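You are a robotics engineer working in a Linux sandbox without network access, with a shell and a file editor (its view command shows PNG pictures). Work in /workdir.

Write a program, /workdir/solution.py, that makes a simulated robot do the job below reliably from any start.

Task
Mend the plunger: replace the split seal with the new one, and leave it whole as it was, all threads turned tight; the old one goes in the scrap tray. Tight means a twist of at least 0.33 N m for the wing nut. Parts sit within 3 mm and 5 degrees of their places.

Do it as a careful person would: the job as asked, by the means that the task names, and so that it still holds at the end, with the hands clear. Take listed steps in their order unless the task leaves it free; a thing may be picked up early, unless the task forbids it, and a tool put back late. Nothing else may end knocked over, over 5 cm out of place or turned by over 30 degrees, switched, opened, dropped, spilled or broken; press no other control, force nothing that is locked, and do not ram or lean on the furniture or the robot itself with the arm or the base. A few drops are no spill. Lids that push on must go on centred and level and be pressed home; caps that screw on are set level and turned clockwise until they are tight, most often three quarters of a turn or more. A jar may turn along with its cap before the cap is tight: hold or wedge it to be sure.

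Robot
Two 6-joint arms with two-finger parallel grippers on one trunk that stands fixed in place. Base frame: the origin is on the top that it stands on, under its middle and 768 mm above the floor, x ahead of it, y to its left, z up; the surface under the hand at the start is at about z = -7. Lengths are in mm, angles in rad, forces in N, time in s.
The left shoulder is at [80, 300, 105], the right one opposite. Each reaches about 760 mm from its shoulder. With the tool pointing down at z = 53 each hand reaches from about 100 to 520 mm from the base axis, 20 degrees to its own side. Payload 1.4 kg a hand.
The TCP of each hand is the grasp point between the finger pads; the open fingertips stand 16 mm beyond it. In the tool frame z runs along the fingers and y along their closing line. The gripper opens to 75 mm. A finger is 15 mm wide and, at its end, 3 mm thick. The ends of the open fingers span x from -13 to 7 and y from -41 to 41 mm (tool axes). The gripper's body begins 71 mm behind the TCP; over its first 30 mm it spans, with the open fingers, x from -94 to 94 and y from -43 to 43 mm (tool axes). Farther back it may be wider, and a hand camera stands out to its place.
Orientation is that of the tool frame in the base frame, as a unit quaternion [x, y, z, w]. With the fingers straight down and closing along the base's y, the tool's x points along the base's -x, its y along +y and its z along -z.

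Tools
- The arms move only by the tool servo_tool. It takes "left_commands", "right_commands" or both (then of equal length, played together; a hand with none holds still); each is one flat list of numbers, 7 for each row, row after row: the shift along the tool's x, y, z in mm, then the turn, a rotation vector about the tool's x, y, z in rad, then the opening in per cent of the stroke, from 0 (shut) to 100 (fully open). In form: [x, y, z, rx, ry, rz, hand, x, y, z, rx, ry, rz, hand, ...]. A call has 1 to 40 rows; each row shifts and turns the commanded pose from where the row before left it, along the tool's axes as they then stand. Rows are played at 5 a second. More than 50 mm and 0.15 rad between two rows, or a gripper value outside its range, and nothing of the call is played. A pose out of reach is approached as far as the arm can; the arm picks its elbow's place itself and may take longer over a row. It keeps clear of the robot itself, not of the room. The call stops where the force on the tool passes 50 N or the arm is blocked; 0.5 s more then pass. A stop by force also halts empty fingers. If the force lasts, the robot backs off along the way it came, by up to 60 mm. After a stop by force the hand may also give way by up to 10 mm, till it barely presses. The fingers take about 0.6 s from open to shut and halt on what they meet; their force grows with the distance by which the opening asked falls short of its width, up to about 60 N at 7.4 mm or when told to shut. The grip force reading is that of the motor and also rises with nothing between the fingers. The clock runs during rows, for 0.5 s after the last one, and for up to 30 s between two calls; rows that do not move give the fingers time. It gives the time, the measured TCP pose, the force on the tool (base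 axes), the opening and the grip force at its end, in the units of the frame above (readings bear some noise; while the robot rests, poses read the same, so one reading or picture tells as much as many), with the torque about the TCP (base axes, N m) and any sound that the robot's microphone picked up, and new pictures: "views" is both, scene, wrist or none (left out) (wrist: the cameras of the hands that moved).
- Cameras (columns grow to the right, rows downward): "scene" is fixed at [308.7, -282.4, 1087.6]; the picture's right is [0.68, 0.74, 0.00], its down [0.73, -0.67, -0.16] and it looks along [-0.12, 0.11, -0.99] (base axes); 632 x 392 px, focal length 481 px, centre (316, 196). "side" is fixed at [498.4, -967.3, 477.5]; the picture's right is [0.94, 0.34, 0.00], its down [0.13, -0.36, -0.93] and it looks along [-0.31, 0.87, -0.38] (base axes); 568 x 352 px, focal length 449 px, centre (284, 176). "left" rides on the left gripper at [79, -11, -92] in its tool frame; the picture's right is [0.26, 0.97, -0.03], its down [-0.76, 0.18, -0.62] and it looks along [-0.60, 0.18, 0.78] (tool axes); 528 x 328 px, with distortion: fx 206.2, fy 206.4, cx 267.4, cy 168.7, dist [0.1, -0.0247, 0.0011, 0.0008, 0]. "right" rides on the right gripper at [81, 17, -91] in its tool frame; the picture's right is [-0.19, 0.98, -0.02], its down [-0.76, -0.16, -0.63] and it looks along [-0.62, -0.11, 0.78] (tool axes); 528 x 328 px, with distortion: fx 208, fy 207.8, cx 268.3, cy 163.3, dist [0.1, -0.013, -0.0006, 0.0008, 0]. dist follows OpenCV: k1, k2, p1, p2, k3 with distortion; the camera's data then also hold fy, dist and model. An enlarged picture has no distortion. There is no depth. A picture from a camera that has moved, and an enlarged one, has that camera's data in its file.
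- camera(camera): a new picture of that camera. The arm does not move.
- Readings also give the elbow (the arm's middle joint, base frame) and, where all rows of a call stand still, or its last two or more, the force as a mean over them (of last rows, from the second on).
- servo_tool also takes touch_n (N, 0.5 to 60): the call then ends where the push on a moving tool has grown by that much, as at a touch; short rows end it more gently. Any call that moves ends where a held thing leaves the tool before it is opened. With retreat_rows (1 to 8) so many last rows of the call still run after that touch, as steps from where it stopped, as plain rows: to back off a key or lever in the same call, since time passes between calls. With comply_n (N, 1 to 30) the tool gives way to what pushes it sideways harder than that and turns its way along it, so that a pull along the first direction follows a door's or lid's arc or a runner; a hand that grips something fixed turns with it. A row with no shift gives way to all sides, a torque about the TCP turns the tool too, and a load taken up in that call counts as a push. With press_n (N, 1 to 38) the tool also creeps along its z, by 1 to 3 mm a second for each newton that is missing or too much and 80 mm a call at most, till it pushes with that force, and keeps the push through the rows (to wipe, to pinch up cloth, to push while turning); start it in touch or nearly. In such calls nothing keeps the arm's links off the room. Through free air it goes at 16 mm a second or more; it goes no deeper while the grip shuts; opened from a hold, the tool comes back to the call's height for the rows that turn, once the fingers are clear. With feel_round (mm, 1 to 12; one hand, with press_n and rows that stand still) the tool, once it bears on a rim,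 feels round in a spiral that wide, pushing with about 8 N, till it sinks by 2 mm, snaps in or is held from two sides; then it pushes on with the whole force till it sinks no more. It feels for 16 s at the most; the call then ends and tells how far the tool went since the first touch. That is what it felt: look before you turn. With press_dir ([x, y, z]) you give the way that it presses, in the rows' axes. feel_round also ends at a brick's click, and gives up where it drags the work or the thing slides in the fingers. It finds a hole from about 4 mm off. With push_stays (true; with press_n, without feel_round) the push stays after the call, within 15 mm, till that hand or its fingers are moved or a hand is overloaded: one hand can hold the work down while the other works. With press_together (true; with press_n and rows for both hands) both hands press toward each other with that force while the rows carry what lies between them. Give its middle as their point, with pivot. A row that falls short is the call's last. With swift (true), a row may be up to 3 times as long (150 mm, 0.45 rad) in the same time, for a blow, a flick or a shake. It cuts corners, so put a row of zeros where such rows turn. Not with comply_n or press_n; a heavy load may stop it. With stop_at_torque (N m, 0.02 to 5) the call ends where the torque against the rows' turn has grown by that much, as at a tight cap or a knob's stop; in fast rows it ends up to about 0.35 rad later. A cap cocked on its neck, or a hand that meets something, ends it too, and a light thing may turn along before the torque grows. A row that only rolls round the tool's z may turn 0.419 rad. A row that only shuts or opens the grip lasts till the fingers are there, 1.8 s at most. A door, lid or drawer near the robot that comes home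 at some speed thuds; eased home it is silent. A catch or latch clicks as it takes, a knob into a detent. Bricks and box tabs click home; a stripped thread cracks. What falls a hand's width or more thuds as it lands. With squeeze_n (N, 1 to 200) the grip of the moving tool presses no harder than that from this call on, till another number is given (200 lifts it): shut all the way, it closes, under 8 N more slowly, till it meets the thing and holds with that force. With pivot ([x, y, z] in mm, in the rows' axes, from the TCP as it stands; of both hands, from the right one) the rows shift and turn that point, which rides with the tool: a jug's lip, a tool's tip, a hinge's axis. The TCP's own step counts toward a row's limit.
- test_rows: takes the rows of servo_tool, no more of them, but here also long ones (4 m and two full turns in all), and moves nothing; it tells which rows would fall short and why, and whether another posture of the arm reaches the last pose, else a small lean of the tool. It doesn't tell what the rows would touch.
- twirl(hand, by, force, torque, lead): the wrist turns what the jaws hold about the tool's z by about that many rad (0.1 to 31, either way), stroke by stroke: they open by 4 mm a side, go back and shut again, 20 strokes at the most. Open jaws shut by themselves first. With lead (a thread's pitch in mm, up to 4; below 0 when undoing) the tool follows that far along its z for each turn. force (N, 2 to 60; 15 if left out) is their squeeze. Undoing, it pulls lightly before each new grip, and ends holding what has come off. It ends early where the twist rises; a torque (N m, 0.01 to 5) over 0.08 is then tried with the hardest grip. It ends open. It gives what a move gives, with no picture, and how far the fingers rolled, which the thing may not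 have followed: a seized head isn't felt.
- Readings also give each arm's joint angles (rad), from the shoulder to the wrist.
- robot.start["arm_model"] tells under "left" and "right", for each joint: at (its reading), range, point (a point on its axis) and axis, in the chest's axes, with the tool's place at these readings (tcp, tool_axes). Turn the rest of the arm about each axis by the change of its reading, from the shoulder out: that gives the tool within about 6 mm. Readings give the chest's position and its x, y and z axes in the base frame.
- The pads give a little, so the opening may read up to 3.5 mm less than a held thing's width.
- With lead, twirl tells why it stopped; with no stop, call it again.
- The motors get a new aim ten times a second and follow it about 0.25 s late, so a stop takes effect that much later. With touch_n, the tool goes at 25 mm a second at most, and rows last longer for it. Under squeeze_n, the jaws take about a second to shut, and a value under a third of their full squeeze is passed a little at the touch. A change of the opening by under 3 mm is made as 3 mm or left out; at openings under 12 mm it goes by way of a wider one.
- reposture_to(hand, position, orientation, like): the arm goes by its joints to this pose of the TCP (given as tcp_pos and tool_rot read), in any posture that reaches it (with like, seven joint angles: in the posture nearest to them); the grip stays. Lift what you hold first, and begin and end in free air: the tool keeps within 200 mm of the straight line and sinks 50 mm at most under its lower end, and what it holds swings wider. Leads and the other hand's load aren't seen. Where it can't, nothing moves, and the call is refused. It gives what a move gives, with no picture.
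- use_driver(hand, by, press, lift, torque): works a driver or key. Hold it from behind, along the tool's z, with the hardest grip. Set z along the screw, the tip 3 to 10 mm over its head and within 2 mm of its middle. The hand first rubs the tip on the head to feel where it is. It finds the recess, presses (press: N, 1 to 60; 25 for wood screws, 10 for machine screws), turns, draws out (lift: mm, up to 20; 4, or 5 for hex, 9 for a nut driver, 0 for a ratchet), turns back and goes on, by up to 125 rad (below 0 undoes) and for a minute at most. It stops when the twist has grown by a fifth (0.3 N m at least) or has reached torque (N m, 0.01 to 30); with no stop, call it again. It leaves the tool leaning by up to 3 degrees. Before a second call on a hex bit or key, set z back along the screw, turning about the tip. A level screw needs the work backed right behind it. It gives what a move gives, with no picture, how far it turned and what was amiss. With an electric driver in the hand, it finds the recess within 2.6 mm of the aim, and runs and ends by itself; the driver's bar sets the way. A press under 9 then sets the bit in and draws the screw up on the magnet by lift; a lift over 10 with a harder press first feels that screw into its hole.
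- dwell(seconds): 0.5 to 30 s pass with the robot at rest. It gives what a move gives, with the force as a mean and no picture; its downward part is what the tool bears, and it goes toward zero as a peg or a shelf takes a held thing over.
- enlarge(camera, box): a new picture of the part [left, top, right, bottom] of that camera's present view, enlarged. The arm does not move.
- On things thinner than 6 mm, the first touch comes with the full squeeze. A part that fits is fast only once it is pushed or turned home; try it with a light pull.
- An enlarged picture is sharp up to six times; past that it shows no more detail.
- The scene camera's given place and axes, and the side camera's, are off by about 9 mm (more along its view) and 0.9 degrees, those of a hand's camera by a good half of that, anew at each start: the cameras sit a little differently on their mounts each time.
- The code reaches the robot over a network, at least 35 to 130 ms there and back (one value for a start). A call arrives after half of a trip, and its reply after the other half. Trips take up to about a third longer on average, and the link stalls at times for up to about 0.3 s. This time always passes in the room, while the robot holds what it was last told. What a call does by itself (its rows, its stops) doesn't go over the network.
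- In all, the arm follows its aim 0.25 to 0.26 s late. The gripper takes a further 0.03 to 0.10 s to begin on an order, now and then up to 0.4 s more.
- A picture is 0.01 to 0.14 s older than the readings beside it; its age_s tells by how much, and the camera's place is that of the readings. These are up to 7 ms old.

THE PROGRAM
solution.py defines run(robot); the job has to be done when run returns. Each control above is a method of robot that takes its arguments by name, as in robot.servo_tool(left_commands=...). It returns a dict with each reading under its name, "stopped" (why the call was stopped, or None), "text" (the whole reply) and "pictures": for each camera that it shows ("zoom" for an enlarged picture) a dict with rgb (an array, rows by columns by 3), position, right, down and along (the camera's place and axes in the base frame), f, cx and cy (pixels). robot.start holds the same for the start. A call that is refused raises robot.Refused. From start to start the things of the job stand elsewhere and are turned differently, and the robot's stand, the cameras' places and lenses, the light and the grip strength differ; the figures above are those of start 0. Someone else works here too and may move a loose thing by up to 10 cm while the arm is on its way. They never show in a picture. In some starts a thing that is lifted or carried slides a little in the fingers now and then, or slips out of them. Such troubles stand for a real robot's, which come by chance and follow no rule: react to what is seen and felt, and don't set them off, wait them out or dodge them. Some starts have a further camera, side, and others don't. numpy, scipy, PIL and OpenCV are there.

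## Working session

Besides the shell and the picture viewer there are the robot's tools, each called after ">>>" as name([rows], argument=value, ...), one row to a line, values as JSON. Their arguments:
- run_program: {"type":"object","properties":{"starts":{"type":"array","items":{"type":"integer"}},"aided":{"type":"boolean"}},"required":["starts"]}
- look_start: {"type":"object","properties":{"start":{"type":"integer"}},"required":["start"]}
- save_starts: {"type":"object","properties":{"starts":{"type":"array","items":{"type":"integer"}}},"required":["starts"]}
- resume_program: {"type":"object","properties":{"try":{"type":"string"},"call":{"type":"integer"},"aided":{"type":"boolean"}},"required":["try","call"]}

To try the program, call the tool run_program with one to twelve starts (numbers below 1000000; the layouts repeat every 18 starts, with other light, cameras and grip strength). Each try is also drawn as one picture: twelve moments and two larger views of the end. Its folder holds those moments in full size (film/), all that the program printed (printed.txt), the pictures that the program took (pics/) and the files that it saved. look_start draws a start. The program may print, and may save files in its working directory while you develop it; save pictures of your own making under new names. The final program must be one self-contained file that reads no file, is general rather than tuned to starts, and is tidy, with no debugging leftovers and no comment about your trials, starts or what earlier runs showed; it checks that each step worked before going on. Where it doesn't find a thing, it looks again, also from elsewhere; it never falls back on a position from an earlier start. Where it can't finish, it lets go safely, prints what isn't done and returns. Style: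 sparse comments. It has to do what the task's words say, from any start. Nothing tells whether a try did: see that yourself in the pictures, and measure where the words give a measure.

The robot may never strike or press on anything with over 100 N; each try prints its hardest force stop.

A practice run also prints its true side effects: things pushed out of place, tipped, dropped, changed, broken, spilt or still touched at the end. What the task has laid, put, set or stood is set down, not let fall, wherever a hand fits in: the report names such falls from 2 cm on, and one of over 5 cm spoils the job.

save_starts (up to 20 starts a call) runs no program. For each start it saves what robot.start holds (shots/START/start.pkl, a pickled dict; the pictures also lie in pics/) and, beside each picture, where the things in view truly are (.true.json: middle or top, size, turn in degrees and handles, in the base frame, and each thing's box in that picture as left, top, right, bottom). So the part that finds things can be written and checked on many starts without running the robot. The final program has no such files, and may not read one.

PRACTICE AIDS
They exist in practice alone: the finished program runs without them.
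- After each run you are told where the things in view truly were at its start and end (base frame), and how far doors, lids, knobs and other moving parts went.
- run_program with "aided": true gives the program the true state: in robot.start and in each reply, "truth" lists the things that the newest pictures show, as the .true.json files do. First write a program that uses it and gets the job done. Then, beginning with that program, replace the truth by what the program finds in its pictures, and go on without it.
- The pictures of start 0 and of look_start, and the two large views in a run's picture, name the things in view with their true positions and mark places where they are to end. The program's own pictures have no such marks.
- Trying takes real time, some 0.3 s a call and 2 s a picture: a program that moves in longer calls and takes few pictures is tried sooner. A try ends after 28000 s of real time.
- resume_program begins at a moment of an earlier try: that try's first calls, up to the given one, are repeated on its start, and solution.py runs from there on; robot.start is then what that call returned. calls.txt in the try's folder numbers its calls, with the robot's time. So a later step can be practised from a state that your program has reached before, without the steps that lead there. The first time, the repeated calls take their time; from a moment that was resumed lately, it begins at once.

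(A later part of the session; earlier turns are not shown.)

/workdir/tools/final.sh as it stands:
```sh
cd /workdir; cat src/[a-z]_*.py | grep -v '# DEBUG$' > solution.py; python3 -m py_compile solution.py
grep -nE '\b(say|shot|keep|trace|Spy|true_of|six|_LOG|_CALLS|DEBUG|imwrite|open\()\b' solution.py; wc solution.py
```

>>> run_program(starts=[1021,1007,1020,1024,1023,1016,1012,1015], aided=true)

```text
start 1021: the program ran to its end; ended at 927 s after 557 calls; force stops 0; side effects: none; picture: runs/041_start1021/film.png
truly, at the start (base frame, mm): new seal middle [212.0, 9.0, 7.0], turned -5.0 degrees; brass follower middle [235.0, 165.0, 78.0], turned -131.0 degrees; wing nut middle [235.0, 165.0, 101.0], turned 7.0 degrees; split seal middle [235.0, 165.0, 71.0], turned -131.0 degrees; pump scrap top [329.0, 282.0, 3.0], turned -106.0 degrees; scrap tray middle [329.0, 282.0, 11.0], turned -106.0 degrees; leaflet middle [419.0, 50.0, 120.0], turned -129.0 degrees; pump barrel middle [206.0, -398.0, 125.0], turned 134.0 degrees; soap box middle [778.0, 162.0, 42.0], turned -18.0 degrees
truly, at the end (base frame, mm): new seal middle [236.0, 166.0, 71.0], turned 3.0 degrees; brass follower middle [236.0, 166.0, 78.0], turned -131.0 degrees; wing nut middle [235.0, 165.0, 99.0], turned 43.0 degrees; split seal middle [329.0, 285.0, 11.0], turned -89.0 degrees; pump scrap top [329.0, 282.0, 3.0], turned -106.0 degrees; scrap tray middle [329.0, 282.0, 11.0], turned -106.0 degrees; pump barrel middle [206.0, -398.0, 125.0], turned 134.0 degrees; leaflet middle [419.0, 50.0, 120.0], turned -129.0 degrees
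The plunger is mended.

start 1007: the program ran to its end; ended at 716 s after 456 calls; force stops 0; side effects: none; picture: runs/041_start1007/film.png
truly, at the start (base frame, mm): new seal middle [521.0, -282.0, 7.0], turned -89.0 degrees; brass follower middle [407.0, -257.0, 85.0], turned -39.0 degrees; wing nut middle [407.0, -257.0, 110.0], turned -93.0 degrees; split seal middle [407.0, -257.0, 77.0], turned -39.0 degrees; pump scrap top [151.0, -115.0, 3.0], turned -42.0 degrees; soap box middle [365.0, 350.0, 26.0], turned -34.0 degrees; mosquito coil box middle [217.0, 463.0, 58.0], turned -1.0 degrees; leaflet middle [640.0, -71.0, 130.0], turned -37.0 degrees; scrap tray middle [151.0, -115.0, 11.0], turned -42.0 degrees
truly, at the end (base frame, mm): new seal middle [407.0, -257.0, 77.0], turned -29.0 degrees; brass follower middle [407.0, -258.0, 85.0], turned -3.0 degrees; wing nut middle [407.0, -257.0, 108.0], turned 102.0 degrees; split seal middle [151.0, -112.0, 11.0], turned 25.0 degrees; pump scrap top [151.0, -115.0, 3.0], turned -42.0 degrees; soap box middle [365.0, 350.0, 26.0], turned -34.0 degrees; mosquito coil box middle [217.0, 463.0, 58.0], turned -1.0 degrees; scrap tray middle [151.0, -115.0, 11.0], turned -42.0 degrees; leaflet middle [640.0, -71.0, 130.0], turned -37.0 degrees
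The plunger is mended.

start 1020: the program ran to its end; ended at 824 s after 481 calls; force stops 0; side effects: none; picture: runs/041_start1020/film.png
truly, at the start (base frame, mm): new seal middle [153.0, -182.0, 7.0], turned -8.0 degrees; brass follower middle [103.0, -88.0, 79.0], turned 96.0 degrees; wing nut middle [103.0, -88.0, 101.0], turned 96.0 degrees; split seal middle [103.0, -88.0, 72.0], turned 96.0 degrees; pump scrap top [186.0, -391.0, 2.0], turned 118.0 degrees; scrap tray middle [186.0, -391.0, 10.0], turned 118.0 degrees
truly, at the end (base frame, mm): new seal middle [103.0, -89.0, 72.0], turned 92.0 degrees; brass follower middle [103.0, -88.0, 80.0], turned 136.0 degrees; wing nut middle [103.0, -88.0, 101.0], turned -92.0 degrees; split seal middle [197.0, -392.0, 10.0], turned 49.0 degrees; pump scrap top [192.0, -394.0, 2.0], turned 118.0 degrees; scrap tray middle [192.0, -394.0, 10.0], turned 118.0 degrees
The plunger is mended.

start 1024: the program ran to its end; ended at 822 s after 478 calls; force stops 0; side effects: none; picture: runs/041_start1024/film.png
truly, at the start (base frame, mm): new seal middle [205.0, -226.0, 6.0], turned 170.0 degrees; brass follower middle [265.0, -31.0, 82.0], turned -87.0 degrees; wing nut middle [265.0, -31.0, 105.0], turned 68.0 degrees; split seal middle [265.0, -31.0, 74.0], turned -87.0 degrees; pump scrap top [306.0, 236.0, 2.0], turned -89.0 degrees; scrap tray middle [306.0, 236.0, 11.0], turned -89.0 degrees; soap box middle [714.0, 347.0, 28.0], turned -41.0 degrees; leaflet middle [591.0, 18.0, 132.0], turned -88.0 degrees; pump barrel middle [690.0, -442.0, 140.0], turned 175.0 degrees; mosquito coil box middle [719.0, 523.0, 62.0], turned -46.0 degrees
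truly, at the end (base frame, mm): new seal middle [264.0, -31.0, 74.0], turned -101.0 degrees; brass follower middle [264.0, -31.0, 82.0], turned -67.0 degrees; wing nut middle [265.0, -31.0, 104.0], turned 6.0 degrees; split seal middle [305.0, 234.0, 10.0], turned 120.0 degrees; pump scrap top [303.0, 234.0, 2.0], turned -91.0 degrees; leaflet middle [591.0, 18.0, 132.0], turned -88.0 degrees
The plunger is mended.

start 1023: the program ran to its end; ended at 842 s after 506 calls; force stops 0; side effects: none; picture: runs/041_start1023/film.png
truly, at the start (base frame, mm): new seal middle [282.0, 64.0, 0.0], turned -24.0 degrees; brass follower middle [347.0, 213.0, 81.0], turned -135.0 degrees; wing nut middle [347.0, 213.0, 106.0], turned -57.0 degrees; split seal middle [347.0, 213.0, 72.0], turned -135.0 degrees; pump scrap top [456.0, 494.0, -5.0], turned -158.0 degrees; pump barrel middle [244.0, -425.0, 120.0], turned 144.0 degrees; scrap tray middle [456.0, 494.0, 5.0], turned -158.0 degrees; leaflet middle [625.0, 84.0, 125.0], turned -125.0 degrees
truly, at the end (base frame, mm): new seal middle [347.0, 214.0, 72.0], turned 7.0 degrees; brass follower middle [347.0, 213.0, 81.0], turned -136.0 degrees; wing nut middle [347.0, 213.0, 105.0], turned -118.0 degrees; split seal middle [464.0, 493.0, 4.0], turned -52.0 degrees; pump scrap top [465.0, 492.0, -5.0], turned -159.0 degrees; pump barrel middle [244.0, -425.0, 120.0], turned 144.0 degrees; scrap tray middle [465.0, 492.0, 6.0], turned -159.0 degrees; leaflet middle [625.0, 84.0, 125.0], turned -125.0 degrees
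The plunger is mended.

start 1016: the program ran to its end; ended at 838 s after 464 calls; force stops 0; side effects: none; picture: runs/041_start1016/film.png
truly, at the start (base frame, mm): new seal middle [353.0, 37.0, -1.0], turned 58.0 degrees; brass follower middle [194.0, 238.0, 71.0], turned -87.0 degrees; wing nut middle [194.0, 238.0, 93.0], turned -89.0 degrees; split seal middle [194.0, 238.0, 63.0], turned -87.0 degrees; pump scrap top [92.0, 470.0, -5.0], turned -126.0 degrees; leaflet middle [412.0, 318.0, 107.0], turned -98.0 degrees; pump barrel middle [485.0, -124.0, 110.0], turned -124.0 degrees; scrap tray middle [92.0, 470.0, 2.0], turned -126.0 degrees; soap box middle [615.0, 553.0, 17.0], turned -131.0 degrees
truly, at the end (base frame, mm): new seal middle [195.0, 238.0, 63.0], turned 127.0 degrees; brass follower middle [194.0, 239.0, 71.0], turned 54.0 degrees; wing nut middle [194.0, 238.0, 92.0], turned -56.0 degrees; split seal middle [92.0, 470.0, 3.0], turned 106.0 degrees; pump scrap top [92.0, 470.0, -5.0], turned -126.0 degrees; scrap tray middle [92.0, 470.0, 2.0], turned -126.0 degrees; pump barrel middle [485.0, -124.0, 110.0], turned -124.0 degrees; leaflet middle [412.0, 318.0, 107.0], turned -98.0 degrees
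The plunger is mended.

start 1012: the program ran to its end; ended at 917 s after 493 calls; force stops 0; side effects: none; picture: runs/041_start1012/film.png
truly, at the start (base frame, mm): new seal middle [307.0, -172.0, 2.0], turned -49.0 degrees; brass follower middle [207.0, -196.0, 77.0], turned -88.0 degrees; wing nut middle [207.0, -196.0, 99.0], turned -88.0 degrees; split seal middle [207.0, -196.0, 69.0], turned -88.0 degrees; pump scrap top [242.0, -22.0, -3.0], turned -61.0 degrees; leaflet middle [475.0, -217.0, 119.0], turned -90.0 degrees; mosquito coil box middle [565.0, 345.0, 46.0], turned -131.0 degrees; soap box middle [597.0, 208.0, 19.0], turned -129.0 degrees; scrap tray middle [242.0, -22.0, 5.0], turned -61.0 degrees; pump barrel middle [569.0, -591.0, 113.0], turned -98.0 degrees
truly, at the end (base frame, mm): new seal middle [207.0, -196.0, 69.0], turned -85.0 degrees; brass follower middle [207.0, -196.0, 77.0], turned -90.0 degrees; wing nut middle [207.0, -196.0, 99.0], turned -62.0 degrees; split seal middle [242.0, -21.0, 5.0], turned -45.0 degrees; pump scrap top [242.0, -22.0, -3.0], turned -61.0 degrees; mosquito coil box middle [565.0, 345.0, 46.0], turned -131.0 degrees; soap box middle [597.0, 208.0, 19.0], turned -129.0 degrees; leaflet middle [475.0, -217.0, 119.0], turned -90.0 degrees; scrap tray middle [242.0, -22.0, 5.0], turned -61.0 degrees; pump barrel middle [569.0, -591.0, 113.0], turned -98.0 degrees
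The plunger is mended.

start 1015: the program ran to its end; ended at 699 s after 418 calls; force stops 0; side effects: none; picture: runs/041_start1015/film.png
truly, at the start (base frame, mm): new seal middle [200.0, -369.0, 0.0], turned 62.0 degrees; brass follower middle [201.0, -237.0, 68.0], turned -95.0 degrees; wing nut middle [201.0, -237.0, 90.0], turned 130.0 degrees; split seal middle [201.0, -237.0, 61.0], turned -95.0 degrees; pump scrap top [143.0, -47.0, -4.0], turned -74.0 degrees; leaflet middle [515.0, -340.0, 108.0], turned -110.0 degrees; mosquito coil box middle [706.0, 285.0, 48.0], turned -96.0 degrees; soap box middle [636.0, 110.0, 18.0], turned -67.0 degrees; scrap tray middle [143.0, -47.0, 4.0], turned -74.0 degrees
truly, at the end (base frame, mm): new seal middle [201.0, -238.0, 61.0], turned 119.0 degrees; brass follower middle [202.0, -237.0, 68.0], turned -127.0 degrees; wing nut middle [201.0, -237.0, 88.0], turned 28.0 degrees; split seal middle [144.0, -49.0, 4.0], turned -29.0 degrees; pump scrap top [143.0, -47.0, -4.0], turned -74.0 degrees; mosquito coil box middle [706.0, 285.0, 48.0], turned -96.0 degrees; soap box middle [636.0, 110.0, 18.0], turned -67.0 degrees; leaflet middle [515.0, -340.0, 108.0], turned -110.0 degrees; scrap tray middle [143.0, -47.0, 4.0], turned -74.0 degrees
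The plunger is mended.
```

```bash
cd /workdir && cp -r src src_v6 && sh tools/final.sh && wc solution.py && awk 'length>125' solution.py | head && python -m pyflakes solution.py 2>&1 | head; grep -n -i -E "truth|debug|open\(|pickle|imwrite" solution.py | head
```

```text
  2066  12413 101783 solution.py
  2066  12413 101783 solution.py
python3.13: No module named pyflakes
```

```bash
cd /workdir && cp solution.py final_v6.py.txt && sed -n 1,520p solution.py
```

```text
"""Mend the plunger: wing nut and follower off, split seal to the tray, new seal, follower and nut on."""

import contextlib
import itertools

import cv2
import numpy as np
from scipy.optimize import least_squares
from scipy.spatial import ConvexHull
from scipy.spatial.transform import Rotation

X, Y, Z = np.eye(3)
DEG = np.pi / 180


class Trouble(Exception):
    """A step did not work."""


# ---------------------------------------------------------------- geometry

def unit(v):
    return v / (np.linalg.norm(v, axis=-1, keepdims=True) + 1e-12)


def norm(v):
    return float(np.linalg.norm(v))


def wrap(angle, period=2 * np.pi):
    return (angle + period / 2) % period - period / 2


def rot(v):
    return Rotation.from_rotvec(v).as_matrix()


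def rotvec(R):
    return Rotation.from_matrix(R[:3, :3]).as_rotvec()


def pose(p=(0, 0, 0), R=np.eye(3)):
    T = np.tile(np.eye(4), np.shape(R)[:-2] + (1, 1))
    T[..., :3, :3], T[..., :3, 3] = R, p
    return T


def spin(angle):
    return pose(R=rot(Z * angle))


def about(p, turn):
    """The motion that turns by one or many rotation vectors about the point p."""
    return pose(p, rot(turn)) @ pose(-p)


def inv(T):
    return pose(-T[:3, :3].T @ T[:3, 3], T[:3, :3].T)


def apply(T, P):
    return np.asarray(P) @ T[:3, :3].T + T[:3, 3]


def nudge(T, d):
    """Shift T by d[:3] and turn it about its own origin by d[3:], both in the outer axes."""
    d = np.r_[d, np.zeros(6 - len(d))]
    return pose(T[:3, 3] + d[:3], rot(d[3:]) @ T[:3, :3])


def gap(A, B):
    """The nudge that takes A to B."""
    return np.r_[B[:3, 3] - A[:3, 3], rotvec(B[:3, :3] @ A[:3, :3].T)]


def heading(T):
    return np.arctan2(T[1, 0], T[0, 0])


def slope(T):
    return np.arccos(np.clip(T[2, 2], -1, 1))


def swing(a, b):
    """The shortest rotation vector from direction a to direction b."""
    c = np.cross(a, b)
    return unit(c) * np.arctan2(norm(c), a @ b)


def levelled(T):
    return nudge(T, np.r_[0, 0, 0, swing(T[:3, 2], Z)])


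def between(A, B, step, turn):
    """Poses along the straight way from A to B, B included."""
    d = gap(A, B)
    n = int(max(norm(d[:3]) / step, norm(d[3:]) / turn)) + 1
    return [nudge(A, d * (k + 1) / n) for k in range(n)]


def rings(*circles, count=12):
    """Points on circles about the z axis, each given as (radius, height)."""
    a = np.arange(count) * 2 * np.pi / count
    return np.vstack([np.c_[r * np.cos(a), r * np.sin(a), z + 0 * a] for r, z in circles])


def evolve(merit, crowd, rounds, tries=1500):
    """A seeded random search for the highest merit; returns the last crowd, best first, and its best merit."""
    dice = np.random.default_rng(0)
    for _ in range(rounds):
        merits = merit(crowd)
        elite = crowd[np.argsort(-merits)[:50]]
        a, b, c = elite[dice.integers(50, size=(3, tries))]
        crowd = np.vstack([elite, a + (b - c) * dice.uniform(0.1, 0.9, (tries, 1))])
    return crowd, float(merits.max())


def scatter(x, count=4500):
    return x + np.random.default_rng(0).normal(size=(count, len(x))) * np.linspace(0.3, 1.4, count)[:, None]


# ---------------------------------------------------------------- shapes and their edges in pictures

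UNSEEN = 0.35  # what an edge point out of sight scores
ANY, WARM, COOL, DARK = range(4)  # how the inner side of an outline differs from what lies behind it
CONTRAST = np.array([[0, 0, 0], [0, 0.9, 0.7], [0, -0.9, -0.7], [-1, 0, 0]], np.float32)


class Shape:
    """Edges to look for in pictures, and the solids that hide them."""

    def __init__(self):
        self.table = np.zeros((0, 14))
        self.drums, self.solids = [], []

    def add(self, P, along, face1, face2, kind, crease):
        columns = [np.broadcast_to(c, P.shape) for c in (P, along, face1, face2)]
        self.table = np.vstack([self.table, np.c_[np.hstack(columns), np.tile([kind, crease], (len(P), 1))]])

    def lathe(self, profile, kind=ANY):
        """A solid about the z axis; profile lists (radius, height, edge points) anticlockwise."""
        corners = np.array(profile, float)[:, :2]
        sides = np.roll(corners, -1, 0) - corners
        faces = unit(sides[:, ::-1] * [1, -1])
        for k, (r, z, n) in enumerate(profile):
            a = np.linspace(0, 2 * np.pi, n, endpoint=False)
            out = np.c_[np.cos(a), np.sin(a), 0 * a]
            self.add(r * out + z * Z, np.cross(Z, out), *(f[0] * out + f[1] * Z for f in faces[[k - 1, k]]), kind, 1)
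            if sides[k, 1] > 7 and (n or profile[k + 1][2]):
                self.drums.append((corners[k], sides[k], kind))
        section = cv2.fillPoly(np.zeros((600, 200), np.uint8), [np.rint(corners * 4 + [0, 4]).astype(np.int32)], 1)
        self.solids.append(lambda P: section[np.clip(P[..., 2] * 4 + 4.5, 0, 599).astype(int), np.minimum(
            np.hypot(P[..., 0], P[..., 1]) * 4 + 0.5, 199).astype(int)] > 0)
        return self

    def prism(self, foot, top, counts=(0, 0, 0), kind=ANY):
        """A convex solid between two anticlockwise polygons; counts are edge points for foot, top and sides."""
        foot, top = np.array(foot, float), np.array(top, float)
        up = unit(np.cross(foot[1] - foot[0], foot[2] - foot[1]))
        faces = unit(np.cross(np.roll(foot, -1, 0) - foot, top - foot))
        for ring, cap, n in zip((foot, top), (-up, up), counts):
            for a, b, face in zip(ring, np.roll(ring, -1, 0), faces):
                self.add(np.linspace(a, b, n + 2)[1:-1], unit(b - a), cap, face, kind, 0)
        for k, (a, b) in enumerate(zip(foot, top)):
            self.add(np.linspace(a, b, counts[2] + 2)[1:-1], unit(b - a), faces[k - 1], faces[k], kind, 0)
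        planes = np.vstack([faces, -up, up])
        levels = (planes * np.vstack([foot, foot[0], top[0]])).sum(1)
        self.solids.append(lambda P: (P @ planes.T < levels).all(-1))
        return self

    def edges(self, eye):
        """Points, tangents, outward directions, kinds, and which points face an eye at that place."""
        P, along, face1, face2, rest = np.split(self.table, [3, 6, 9, 12], axis=1)
        front1, front2 = (((eye - P) * face).sum(1) > 0 for face in (face1, face2))
        rim = front1 != front2
        parts = [(P, along, face1 + face2, np.where(rim, rest[:, 0], ANY), rim | (front1 & (rest[:, 1] > 0)))]
        for corner, side, kind in self.drums:
            rz = np.linspace(corner, corner + side, 7)[1:-1]
            share = (corner[0] + side[0] / side[1] * (eye[2] - corner[1])) / (np.hypot(*eye[:2]) + 1e-9)
            for sign in (-1, 1):
                a = np.arctan2(eye[1], eye[0]) + sign * np.arccos(np.clip(share, -1, 1))
                out = np.tile([np.cos(a), np.sin(a), 0], (5, 1))
                parts.append((rz[:, :1] * out + rz[:, 1:] * Z, unit(side[0] * out + side[1] * Z), out,
                              np.full(5, kind), np.full(5, abs(share) < 0.9)))
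        return [np.concatenate(column) for column in zip(*parts)]


class Body:
    def __init__(self, shape, T, scale=(1, 1, 1)):
        self.shape, self.out = shape, T @ np.diag([*scale, 1])
        self.back = np.linalg.inv(self.out)

    def edges(self, eye):
        P, along, outward, kinds, facing = self.shape.edges(apply(self.back, eye[:3, 3]))
        return apply(self.out, P), along @ self.out[:3, :3].T, outward @ self.out[:3, :3].T, kinds, facing

    def holds(self, P):
        local = apply(self.back, P)
        return np.any([inside(local) for inside in self.shape.solids], axis=0)


def in_sight(P, eye, bodies):
    steps = np.r_[1.2, np.arange(2.5, 60, 2), np.arange(62, 150, 4)]
    march = P[:, None] + unit(eye[:3, 3] - P)[:, None] * steps[:, None]
    free = np.ones(len(P), bool)
    for body in bodies:
        if body.shape.solids:
            free[free] = ~body.holds(march[free]).any(1)
    return free


def camera_pose(picture):
    axes = np.array([picture[k] for k in ("right", "down", "along")]).T
    return pose(picture["position"], Rotation.from_matrix(axes).as_matrix())


class View:
    """An enlarged picture, which has no distortion; screens are bodies that may hide others in it."""

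    def __init__(self, picture, eye, screens=()):
        self.eye, self.screens = eye, list(screens)
        self.f, self.centre = picture["f"], np.array([picture["cx"], picture["cy"]]) - 0.5
        self.rgb = np.ascontiguousarray(picture["rgb"], np.uint8)
        self.size = np.array(self.rgb.shape[1::-1])
        self.hidden = np.zeros(self.rgb.shape[:2], bool)
        r, g, b = cv2.split(np.log(cv2.GaussianBlur(self.rgb.astype(np.float32), (0, 0), 0.8) + 40))
        self.tones = cv2.merge([(r + g + b) / 3, r - g, (r + g) / 2 - b])

    def project(self, P):
        local = apply(inv(self.eye), P)
        return self.centre + self.f * local[..., :2] / np.maximum(local[..., 2:], 1)

    def grain(self, P):
        """Millimetres a pixel at these points."""
        return apply(inv(self.eye), P)[..., 2] / self.f

    def on_level(self, pixels, z):
        flat = (np.asarray(pixels, float) - self.centre) / self.f
        rays = np.concatenate([flat, np.ones_like(flat[..., :1])], -1) @ self.eye[:3, :3].T
        return self.eye[:3, 3] + rays * (z - self.eye[2, 3]) / np.minimum(rays[..., 2:], -1e-3)

    def ground(self, z):
        return self.on_level(np.dstack(np.meshgrid(*map(np.arange, self.size))), z)

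    def covered(self, clouds):
        """The pixels that the convex hulls of these point clouds cover."""
        mask = np.zeros(self.hidden.shape, np.uint8)
        for P in clouds:
            P = P[self.grain(P) * self.f > 10]
            if len(P):
                cv2.fillConvexPoly(mask, cv2.convexHull(np.rint(self.project(P)).astype(np.int32)), 1)
        return mask > 0

    def shows(self, pixels, margin=3):
        return ((pixels >= margin) & (pixels < self.size - margin)).all(-1)

    def sample(self, image, P):
        """An image of this view at a grid of points; zero where they are out of the picture."""
        return cv2.remap(image.astype(np.float32), self.project(P).astype(np.float32), None, cv2.INTER_LINEAR, borderValue=0)

    def steps_across(self, edge, reach):
        """Offsets and strengths of the four clearest steps in tone along each normal of an outline."""
        offsets = np.arange(-reach - 2, reach + 3)
        line = edge.pixels[:, None] + offsets[:, None] * edge.normals[:, None]
        aside = (edge.normals[:, ::-1] * [-1, 1])[:, None]
        tones = sum(cv2.remap(self.tones, (line + k * aside).astype(np.float32), None, cv2.INTER_LINEAR,
                              borderMode=cv2.BORDER_REPLICATE) for k in (-2.4, -1.2, 0, 1.2, 2.4)) / 5
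        fall = tones[:, :-2] - tones[:, 2:]
        rise = np.where(edge.kinds[:, None] == ANY, np.linalg.norm(fall, axis=2),
                        2 * (fall * CONTRAST[edge.kinds][:, None]).sum(2))
        before, here, after = rise[:, :-2], rise[:, 1:-1], rise[:, 2:]
        peaks = np.where((here >= before) & (here > after) & (here > 0.03), here, 0)
        exact = offsets[2:-2] + 0.5 * (after - before) / np.maximum(2 * here - before - after, 1e-6)
        best = np.argsort(-peaks, axis=1)[:, :4]
        return np.take_along_axis(exact, best, 1), np.take_along_axis(peaks, best, 1)

    def edge_maps(self, kinds, slack):
        """By kind and by sixteen directions, how clear such an edge lies within slack pixels; at half size."""
        tones = cv2.GaussianBlur(self.tones, (0, 0), 0.7)
        gx, gy = (cv2.Sobel(tones, -1, k, 1 - k, scale=0.25)[::2, ::2] for k in (1, 0))
        disc = cv2.getStructuringElement(cv2.MORPH_ELLIPSE, (2 * int(round(slack / 2.5)) + 1,) * 2)
        maps = np.zeros((4, 16, *gx.shape[:2]), np.float32)
        for kind in set(kinds):
            if kind == ANY:
                xx, yy, xy = (gx * gx).sum(2), (gy * gy).sum(2), (gx * gy).sum(2)
                size, facing, period = np.sqrt(xx + yy), 0.5 * np.arctan2(2 * xy, xx - yy), np.pi
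            else:
                u, v = -gx @ CONTRAST[kind], -gy @ CONTRAST[kind]
                size, facing, period = 2 * np.hypot(u, v), np.arctan2(v, u), 2 * np.pi
            clear = np.clip((size - 0.025) / 0.12, 0, 1)
            for k in range(16):
                near = clear * np.clip(1.3 - np.abs(wrap(facing - k * np.pi / 8, period)) / 0.4, 0, 1)
                maps[kind, k] = cv2.GaussianBlur(cv2.dilate(near.astype(np.float32), disc), (0, 0), slack / 4 + 0.3)
        maps[..., self.hidden[::2, ::2]] = UNSEEN
        return maps


class Outline:
    """The edge points of some bodies that a view shows. Many points on one straight line weigh as few."""

    def __init__(self, view, bodies):
        P, along, outward, kinds, facing = map(np.concatenate, zip(*(body.edges(view.eye) for body in bodies)))
        pixels, grain = view.project(P), view.grain(P)
        index = np.flatnonzero(facing & view.shows(pixels) & (grain * view.f > 20))
        index = index[in_sight(P[index] + 0.4 * unit(outward[index]), view.eye, [*bodies, *view.screens])]
        along, outward = (view.project(P[index] + 0.1 * v[index]) - pixels[index] for v in (along, outward))
        normals = unit(along)[:, ::-1] * [-1, 1]
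        self.normals = normals * np.where((normals * outward).sum(1) < 0, -1, 1)[:, None]
        self.sectors = np.rint(np.arctan2(self.normals[:, 1], self.normals[:, 0]) * 8 / np.pi).astype(int) % 16
        self.view, self.index, self.points, self.pixels = view, index, P[index], pixels[index]
        self.kinds, self.grain = kinds[index].astype(int), grain[index]
        levels = self.normals @ self.pixels.T * self.grain[:, None]
        in_line = (np.abs(levels - np.diag(levels)[:, None]) < 1.2) & (np.abs(self.normals @ self.normals.T) > 0.97)
        weights = np.minimum(18 / np.maximum(in_line.sum(1), 1), 1)
        self.weights = (weights / max(weights.sum(), 88)).astype(np.float32)

    def share_met(self, within=0.5):
        """The share of the points that have an edge within so many millimetres."""
        if len(self.index) < 12:
            return 0.0
        width = np.maximum(within / self.grain, 1.2)
        offsets, strength = self.view.steps_across(self, int(width.max()) + 2)
        return float(((np.abs(offsets) < width[:, None]) & (strength > 0.045)).any(1) @ self.weights)


def sweep(view, choices, reach, slack):
    """Slide each choice of bodies over the picture; lists (score, its number, its level shift), best first."""
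    edges = [(k, edge) for k, edge in enumerate(Outline(view, bodies) for bodies in choices) if len(edge.index) > 12]
    if not edges:
        return []
    grain = np.median(edges[0][1].grain)
    n = int(reach / grain / 2) + 1
    maps = view.edge_maps(np.concatenate([edge.kinds for _, edge in edges]), slack / grain)
    maps = np.pad(maps, [(0, 0), (0, 0), (n, n), (n, n)], constant_values=UNSEEN)
    found = []
    for k, edge in edges:
        total = sum(weight * maps[kind, sector, v:v + 2 * n + 1, u:u + 2 * n + 1] for weight, kind, sector, (u, v)
                    in zip(edge.weights, edge.kinds, edge.sectors, np.rint(edge.pixels / 2).astype(int)))
        _, score, _, cell = cv2.minMaxLoc(total)
        middle = np.median(edge.points, axis=0)
        there = view.on_level(view.project(middle) + 2 * (np.array(cell) - n), middle[2])
        found.append((score, k, there - middle))
    return sorted(found, key=lambda entry: -entry[0])


def outlines(views, build, spread, x):
    """The outlines of build(x), each with the slopes of its pixels against x, in units of the spread."""
    bodies, shifted = build(x), [build(x + 1e-3 * step) for step in np.diag(spread)]
    found = []
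    for view in views:
        edge = Outline(view, bodies)
        if len(edge.index) > 5:
            moved = [np.vstack([body.edges(view.eye)[0] for body in other])[edge.index] for other in shifted]
            found.append((edge, (view.project(moved) - edge.pixels) / 1e-3))
    return found


def search(view, build, spread, slacks=(5, 2.5, 1.2)):
    """A rough x for fit()."""
    spread = np.asarray(spread, float)
    x = np.zeros(len(spread))
    crowd = scatter(x)
    for slack in slacks:
        for edge, slopes in outlines([view], build, spread, x):
            maps = view.edge_maps(edge.kinds, slack / np.median(edge.grain))
            rows, columns = maps.shape[2:]
            pixels, slopes = edge.pixels.astype(np.float32), slopes.astype(np.float32)

            def merit(tried):
                steps = (tried - x / spread).astype(np.float32)
                u, v = ((pixels[:, k] + steps @ slopes[..., k] + 1).astype(np.int32) >> 1 for k in (0, 1))
                inside = (u >= 0) & (u < columns) & (v >= 0) & (v < rows)
                cells = ((edge.kinds * 16 + edge.sectors) * rows + v) * columns + u
                return np.where(inside, maps.take(cells, mode="clip"), UNSEEN) @ edge.weights - 0.002 * (tried ** 2).sum(1)

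            crowd, _ = evolve(merit, crowd, 4)
            x = crowd[0] * spread
    return x


def fit(views, build, spread, x, reaches=(1.6, 0.9, 0.5)):
    """Refine x, which lies about zero with the given spread, till the bodies build(x) lie on the pictures' edges."""
    spread, x = np.asarray(spread, float), np.array(x, float)
    for reach in reaches:
        parts = []
        for edge, slopes in outlines(views, build, spread, x):
            width = np.maximum(reach / edge.grain, 1.2 + min(reach, 2))
            parts.append(((slopes * edge.normals).sum(2).T, width, *edge.view.steps_across(edge, int(width.max()) + 2)))
        if not parts:
            break
        slopes, width, offsets, strength = map(np.concatenate, zip(*parts))
        strength = strength / (strength + 0.1)
        step, rows = np.zeros(len(x)), np.arange(len(width))
        for narrowing in (1, 1, 1, 0.8, 0.8, 0.6, 0.6, 0.6):
            misses = offsets - (slopes @ step)[:, None]
            trust = strength / (1 + (misses / (0.7 * narrowing * width[:, None])) ** 2) ** 2
            pick = trust.argmax(1)
            weight = trust[rows, pick] / (0.7 * width) ** 2
            step = np.linalg.solve(slopes.T @ (slopes * weight[:, None]) + np.eye(len(x)),
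                                   slopes.T @ (weight * offsets[rows, pick]) - x / spread)
        x += step * spread
    return x


def locate(views, build, spread, slacks=(5, 2.5, 1.2), within=0.5):
    """The x for which build(x) suits the views best, and the share of its edges that the first view bears out."""
    x = fit(views, build, spread, search(views[0], build, spread, slacks), within * np.array([3.2, 1.8, 1]))
    return x, Outline(views[0], build(x)).share_met(within)


# ---------------------------------------------------------------- the things, at a nominal size

OBLONG = np.array([[1, 1, 1], [-1, 1, 1], [-1, -1, 1], [1, -1, 1.0]])
TIP = 16.0
PAD = np.array([0, 0, 10.5])
STROKE = 75.0
STUD_TOP = 109.0
PITCH = 1.5
# z, back, front and thickness, in tool axes
FINGER = [(-45.3, -50.3, 6.85, 21.4), (-11.1, -25.2, 6.5, 7.6), (2.6, -16.5, 6.5, 5.15), (15, -5.3, 6.75, 2.7),
          (TIP, -3.9, 6.3, 2.55)]
WING = np.array([(8, 0, 2), (16.7, 0, 4.7), (21.95, 0, 12.2), (21.3, 0, 16.1), (19.55, 0, 18.85), (13, 0, 19.05),
                 (8, 0, 9)])


def block(length, width, low, high):
    return np.vstack([OBLONG * [length / 2, width / 2, z] for z in (low, high)])


def stand_shape():
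    shape = Shape().prism(OBLONG * [68.85, 41.9, 1.7], OBLONG * [68.85, 41.9, 10.5], (24, 24, 0), WARM)
    head = apply(spin(90 * DEG), rings((6.15, 0), count=6))
    for bolt in OBLONG * [55.7, 28.85, 0]:
        shape.prism(bolt + head + 12 * Z, bolt + head + 15.3 * Z, (3, 3, 0), COOL)
    shape.prism(OBLONG * [31.6, 20.9, 11], OBLONG * [31.6, 20.9, 27.7], (8, 8, 0), COOL)
    return shape.lathe([(0, 28, 0), (10, 28, 0), (11, 41, 0), (25.2, 63, 0), (25.2, 66.2, 48), (23.5, 68, 0),
                        (8.5, 68, 0), (8.5, 83.6, 0), (5.4, 91.8, 0), (5.4, 108.1, 12), (4.65, STUD_TOP, 16),
                        (0, STUD_TOP, 0)])


def nut_shape():
    shape = Shape().lathe([(5.65, 0.35, 20), (10.2, 0.35, 24), (10.2, 10.7, 32), (9.5, 11.6, 0), (6.75, 11.6, 20),
                           (5.65, 10.35, 20)])
    for flip in ([1, 1, 1], [-1, -1, 1]):
        shape.prism((WING + 2.45 * Y) * flip, (WING - 2.45 * Y) * flip, (4, 4, 3))
    return shape


def finger_shape(side):
    shape = Shape()
    cuts = [np.array([[back, 0, z], [front, 0, z], [front, side * thick, z], [back, side * thick, z]])[::side]
            for z, back, front, thick in FINGER]
    for foot, top, counts in zip(cuts, cuts[1:], [(0, 0, 12), (0, 0, 14), (0, 0, 12), (0, 4, 3)]):
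        shape.prism(foot, top, counts, DARK)
    return shape


STAND = stand_shape()
NUT = nut_shape()
SEAL = Shape().lathe([(9.05, 0, 28), (26.7, 1.8, 40), (27.8, 16.1, 60), (25.3, 16.1, 60), (23.9, 3.45, 0),
                      (9.05, 3.45, 28)])
FOLLOWER = Shape().lathe([(9.1, 0, 28), (22.85, 0, 40), (22.85, 4.05, 60), (14.95, 6, 0), (14.95, 24.05, 40),
                          (14, 25.5, 0), (10.25, 25.5, 28), (9.1, 23.3, 28)])
FINGERS = {side: finger_shape(side) for side in (1, -1)}


def fingers(T, width):
    return [Body(shape, T @ pose(side * width / 2 * Y)) for side, shape in FINGERS.items()]


# ---------------------------------------------------------------- the arms

JOINTS = [0, 1, 3, 4, 5, 6]
DOWN = np.diag([-1.0, 1, -1])
# balls (x, y, z, radius) in tool axes that cover a shut finger; the gripper's body and camera; the unrolled wrist
BLADE = [(x, thick / 2, min(z, TIP - thick / 2), thick / 2) for z, back, front, thick in FINGER
         for x in (back + thick / 2, front - thick / 2)] + [(-42, 5, -27, 7), (-70, 8, -48, 10), (-92, 8, -52, 8)]
HAND = [(x, y, -86, 17) for x in (-80, -44, -8) for y in (-30, 30)] + [
    (84, 13, -97, 21), (84, -13, -97, 21), (35, 0, -112, 18), (-44, 0, -130, 42)]
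WRIST = np.array([(-44, 0, -180, 38), (-112, 0, -183, 44), (-50, 0, -240, 50)])


def hand_balls(width, load=()):
    blades = [(x, side * (y + width / 2), z, r) for x, y, z, r in BLADE for side in (1, -1)]
    return np.array(blades + HAND + [(*p, 0) for p in load])


def lowest(T, width):
    """The least heights of the fingertips and of the rest of the hand at a tool pose."""
    balls = hand_balls(width)
    heights = apply(T, balls[:, :3])[:, 2] - balls[:, 3]
    return heights[balls[:, 2] > 0].min(), heights[balls[:, 2] < -20].min()


class Chain:
    """The kinematics of one arm, for one posture or many."""

    def __init__(self, start, side):
        model, chest = start["arm_model"][side], np.array(start["chest position"])
        self.signs = np.array([model["axis"][0][2] if k in (0, 5, 6) else 1 for k in JOINTS])
        self.at = np.array(model["at"])[JOINTS] * self.signs
        self.limits = np.sort(np.array(model["range"])[JOINTS].T * self.signs, axis=0)
        self.points = np.array(model["point"])[JOINTS] + chest
        self.axes = unit(np.array(model["axis"])[JOINTS]) * self.signs[:, None]
        self.home = pose(model["tcp"] + chest, Rotation.from_matrix(np.array(model["tool_axes"]).T).as_matrix())
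        self.foot = self.points[0] * [1, 1, 0]
        self.crosses = np.cross(np.eye(3), self.axes[:, None])

    def links(self, q):
        """How each link has moved from the model's posture."""
        angles = (q - self.at)[..., None, None]
        R = np.eye(3) + np.sin(angles) * self.crosses + (1 - np.cos(angles)) * (self.crosses @ self.crosses)
        moves = pose(self.points - (R @ self.points[..., None])[..., 0], R)
        for k in range(1, 6):
            moves[..., k, :, :] = moves[..., k - 1, :, :] @ moves[..., k, :, :]
        return moves

    def tool(self, q):
        return self.links(q)[..., 5, :, :] @ self.home
```

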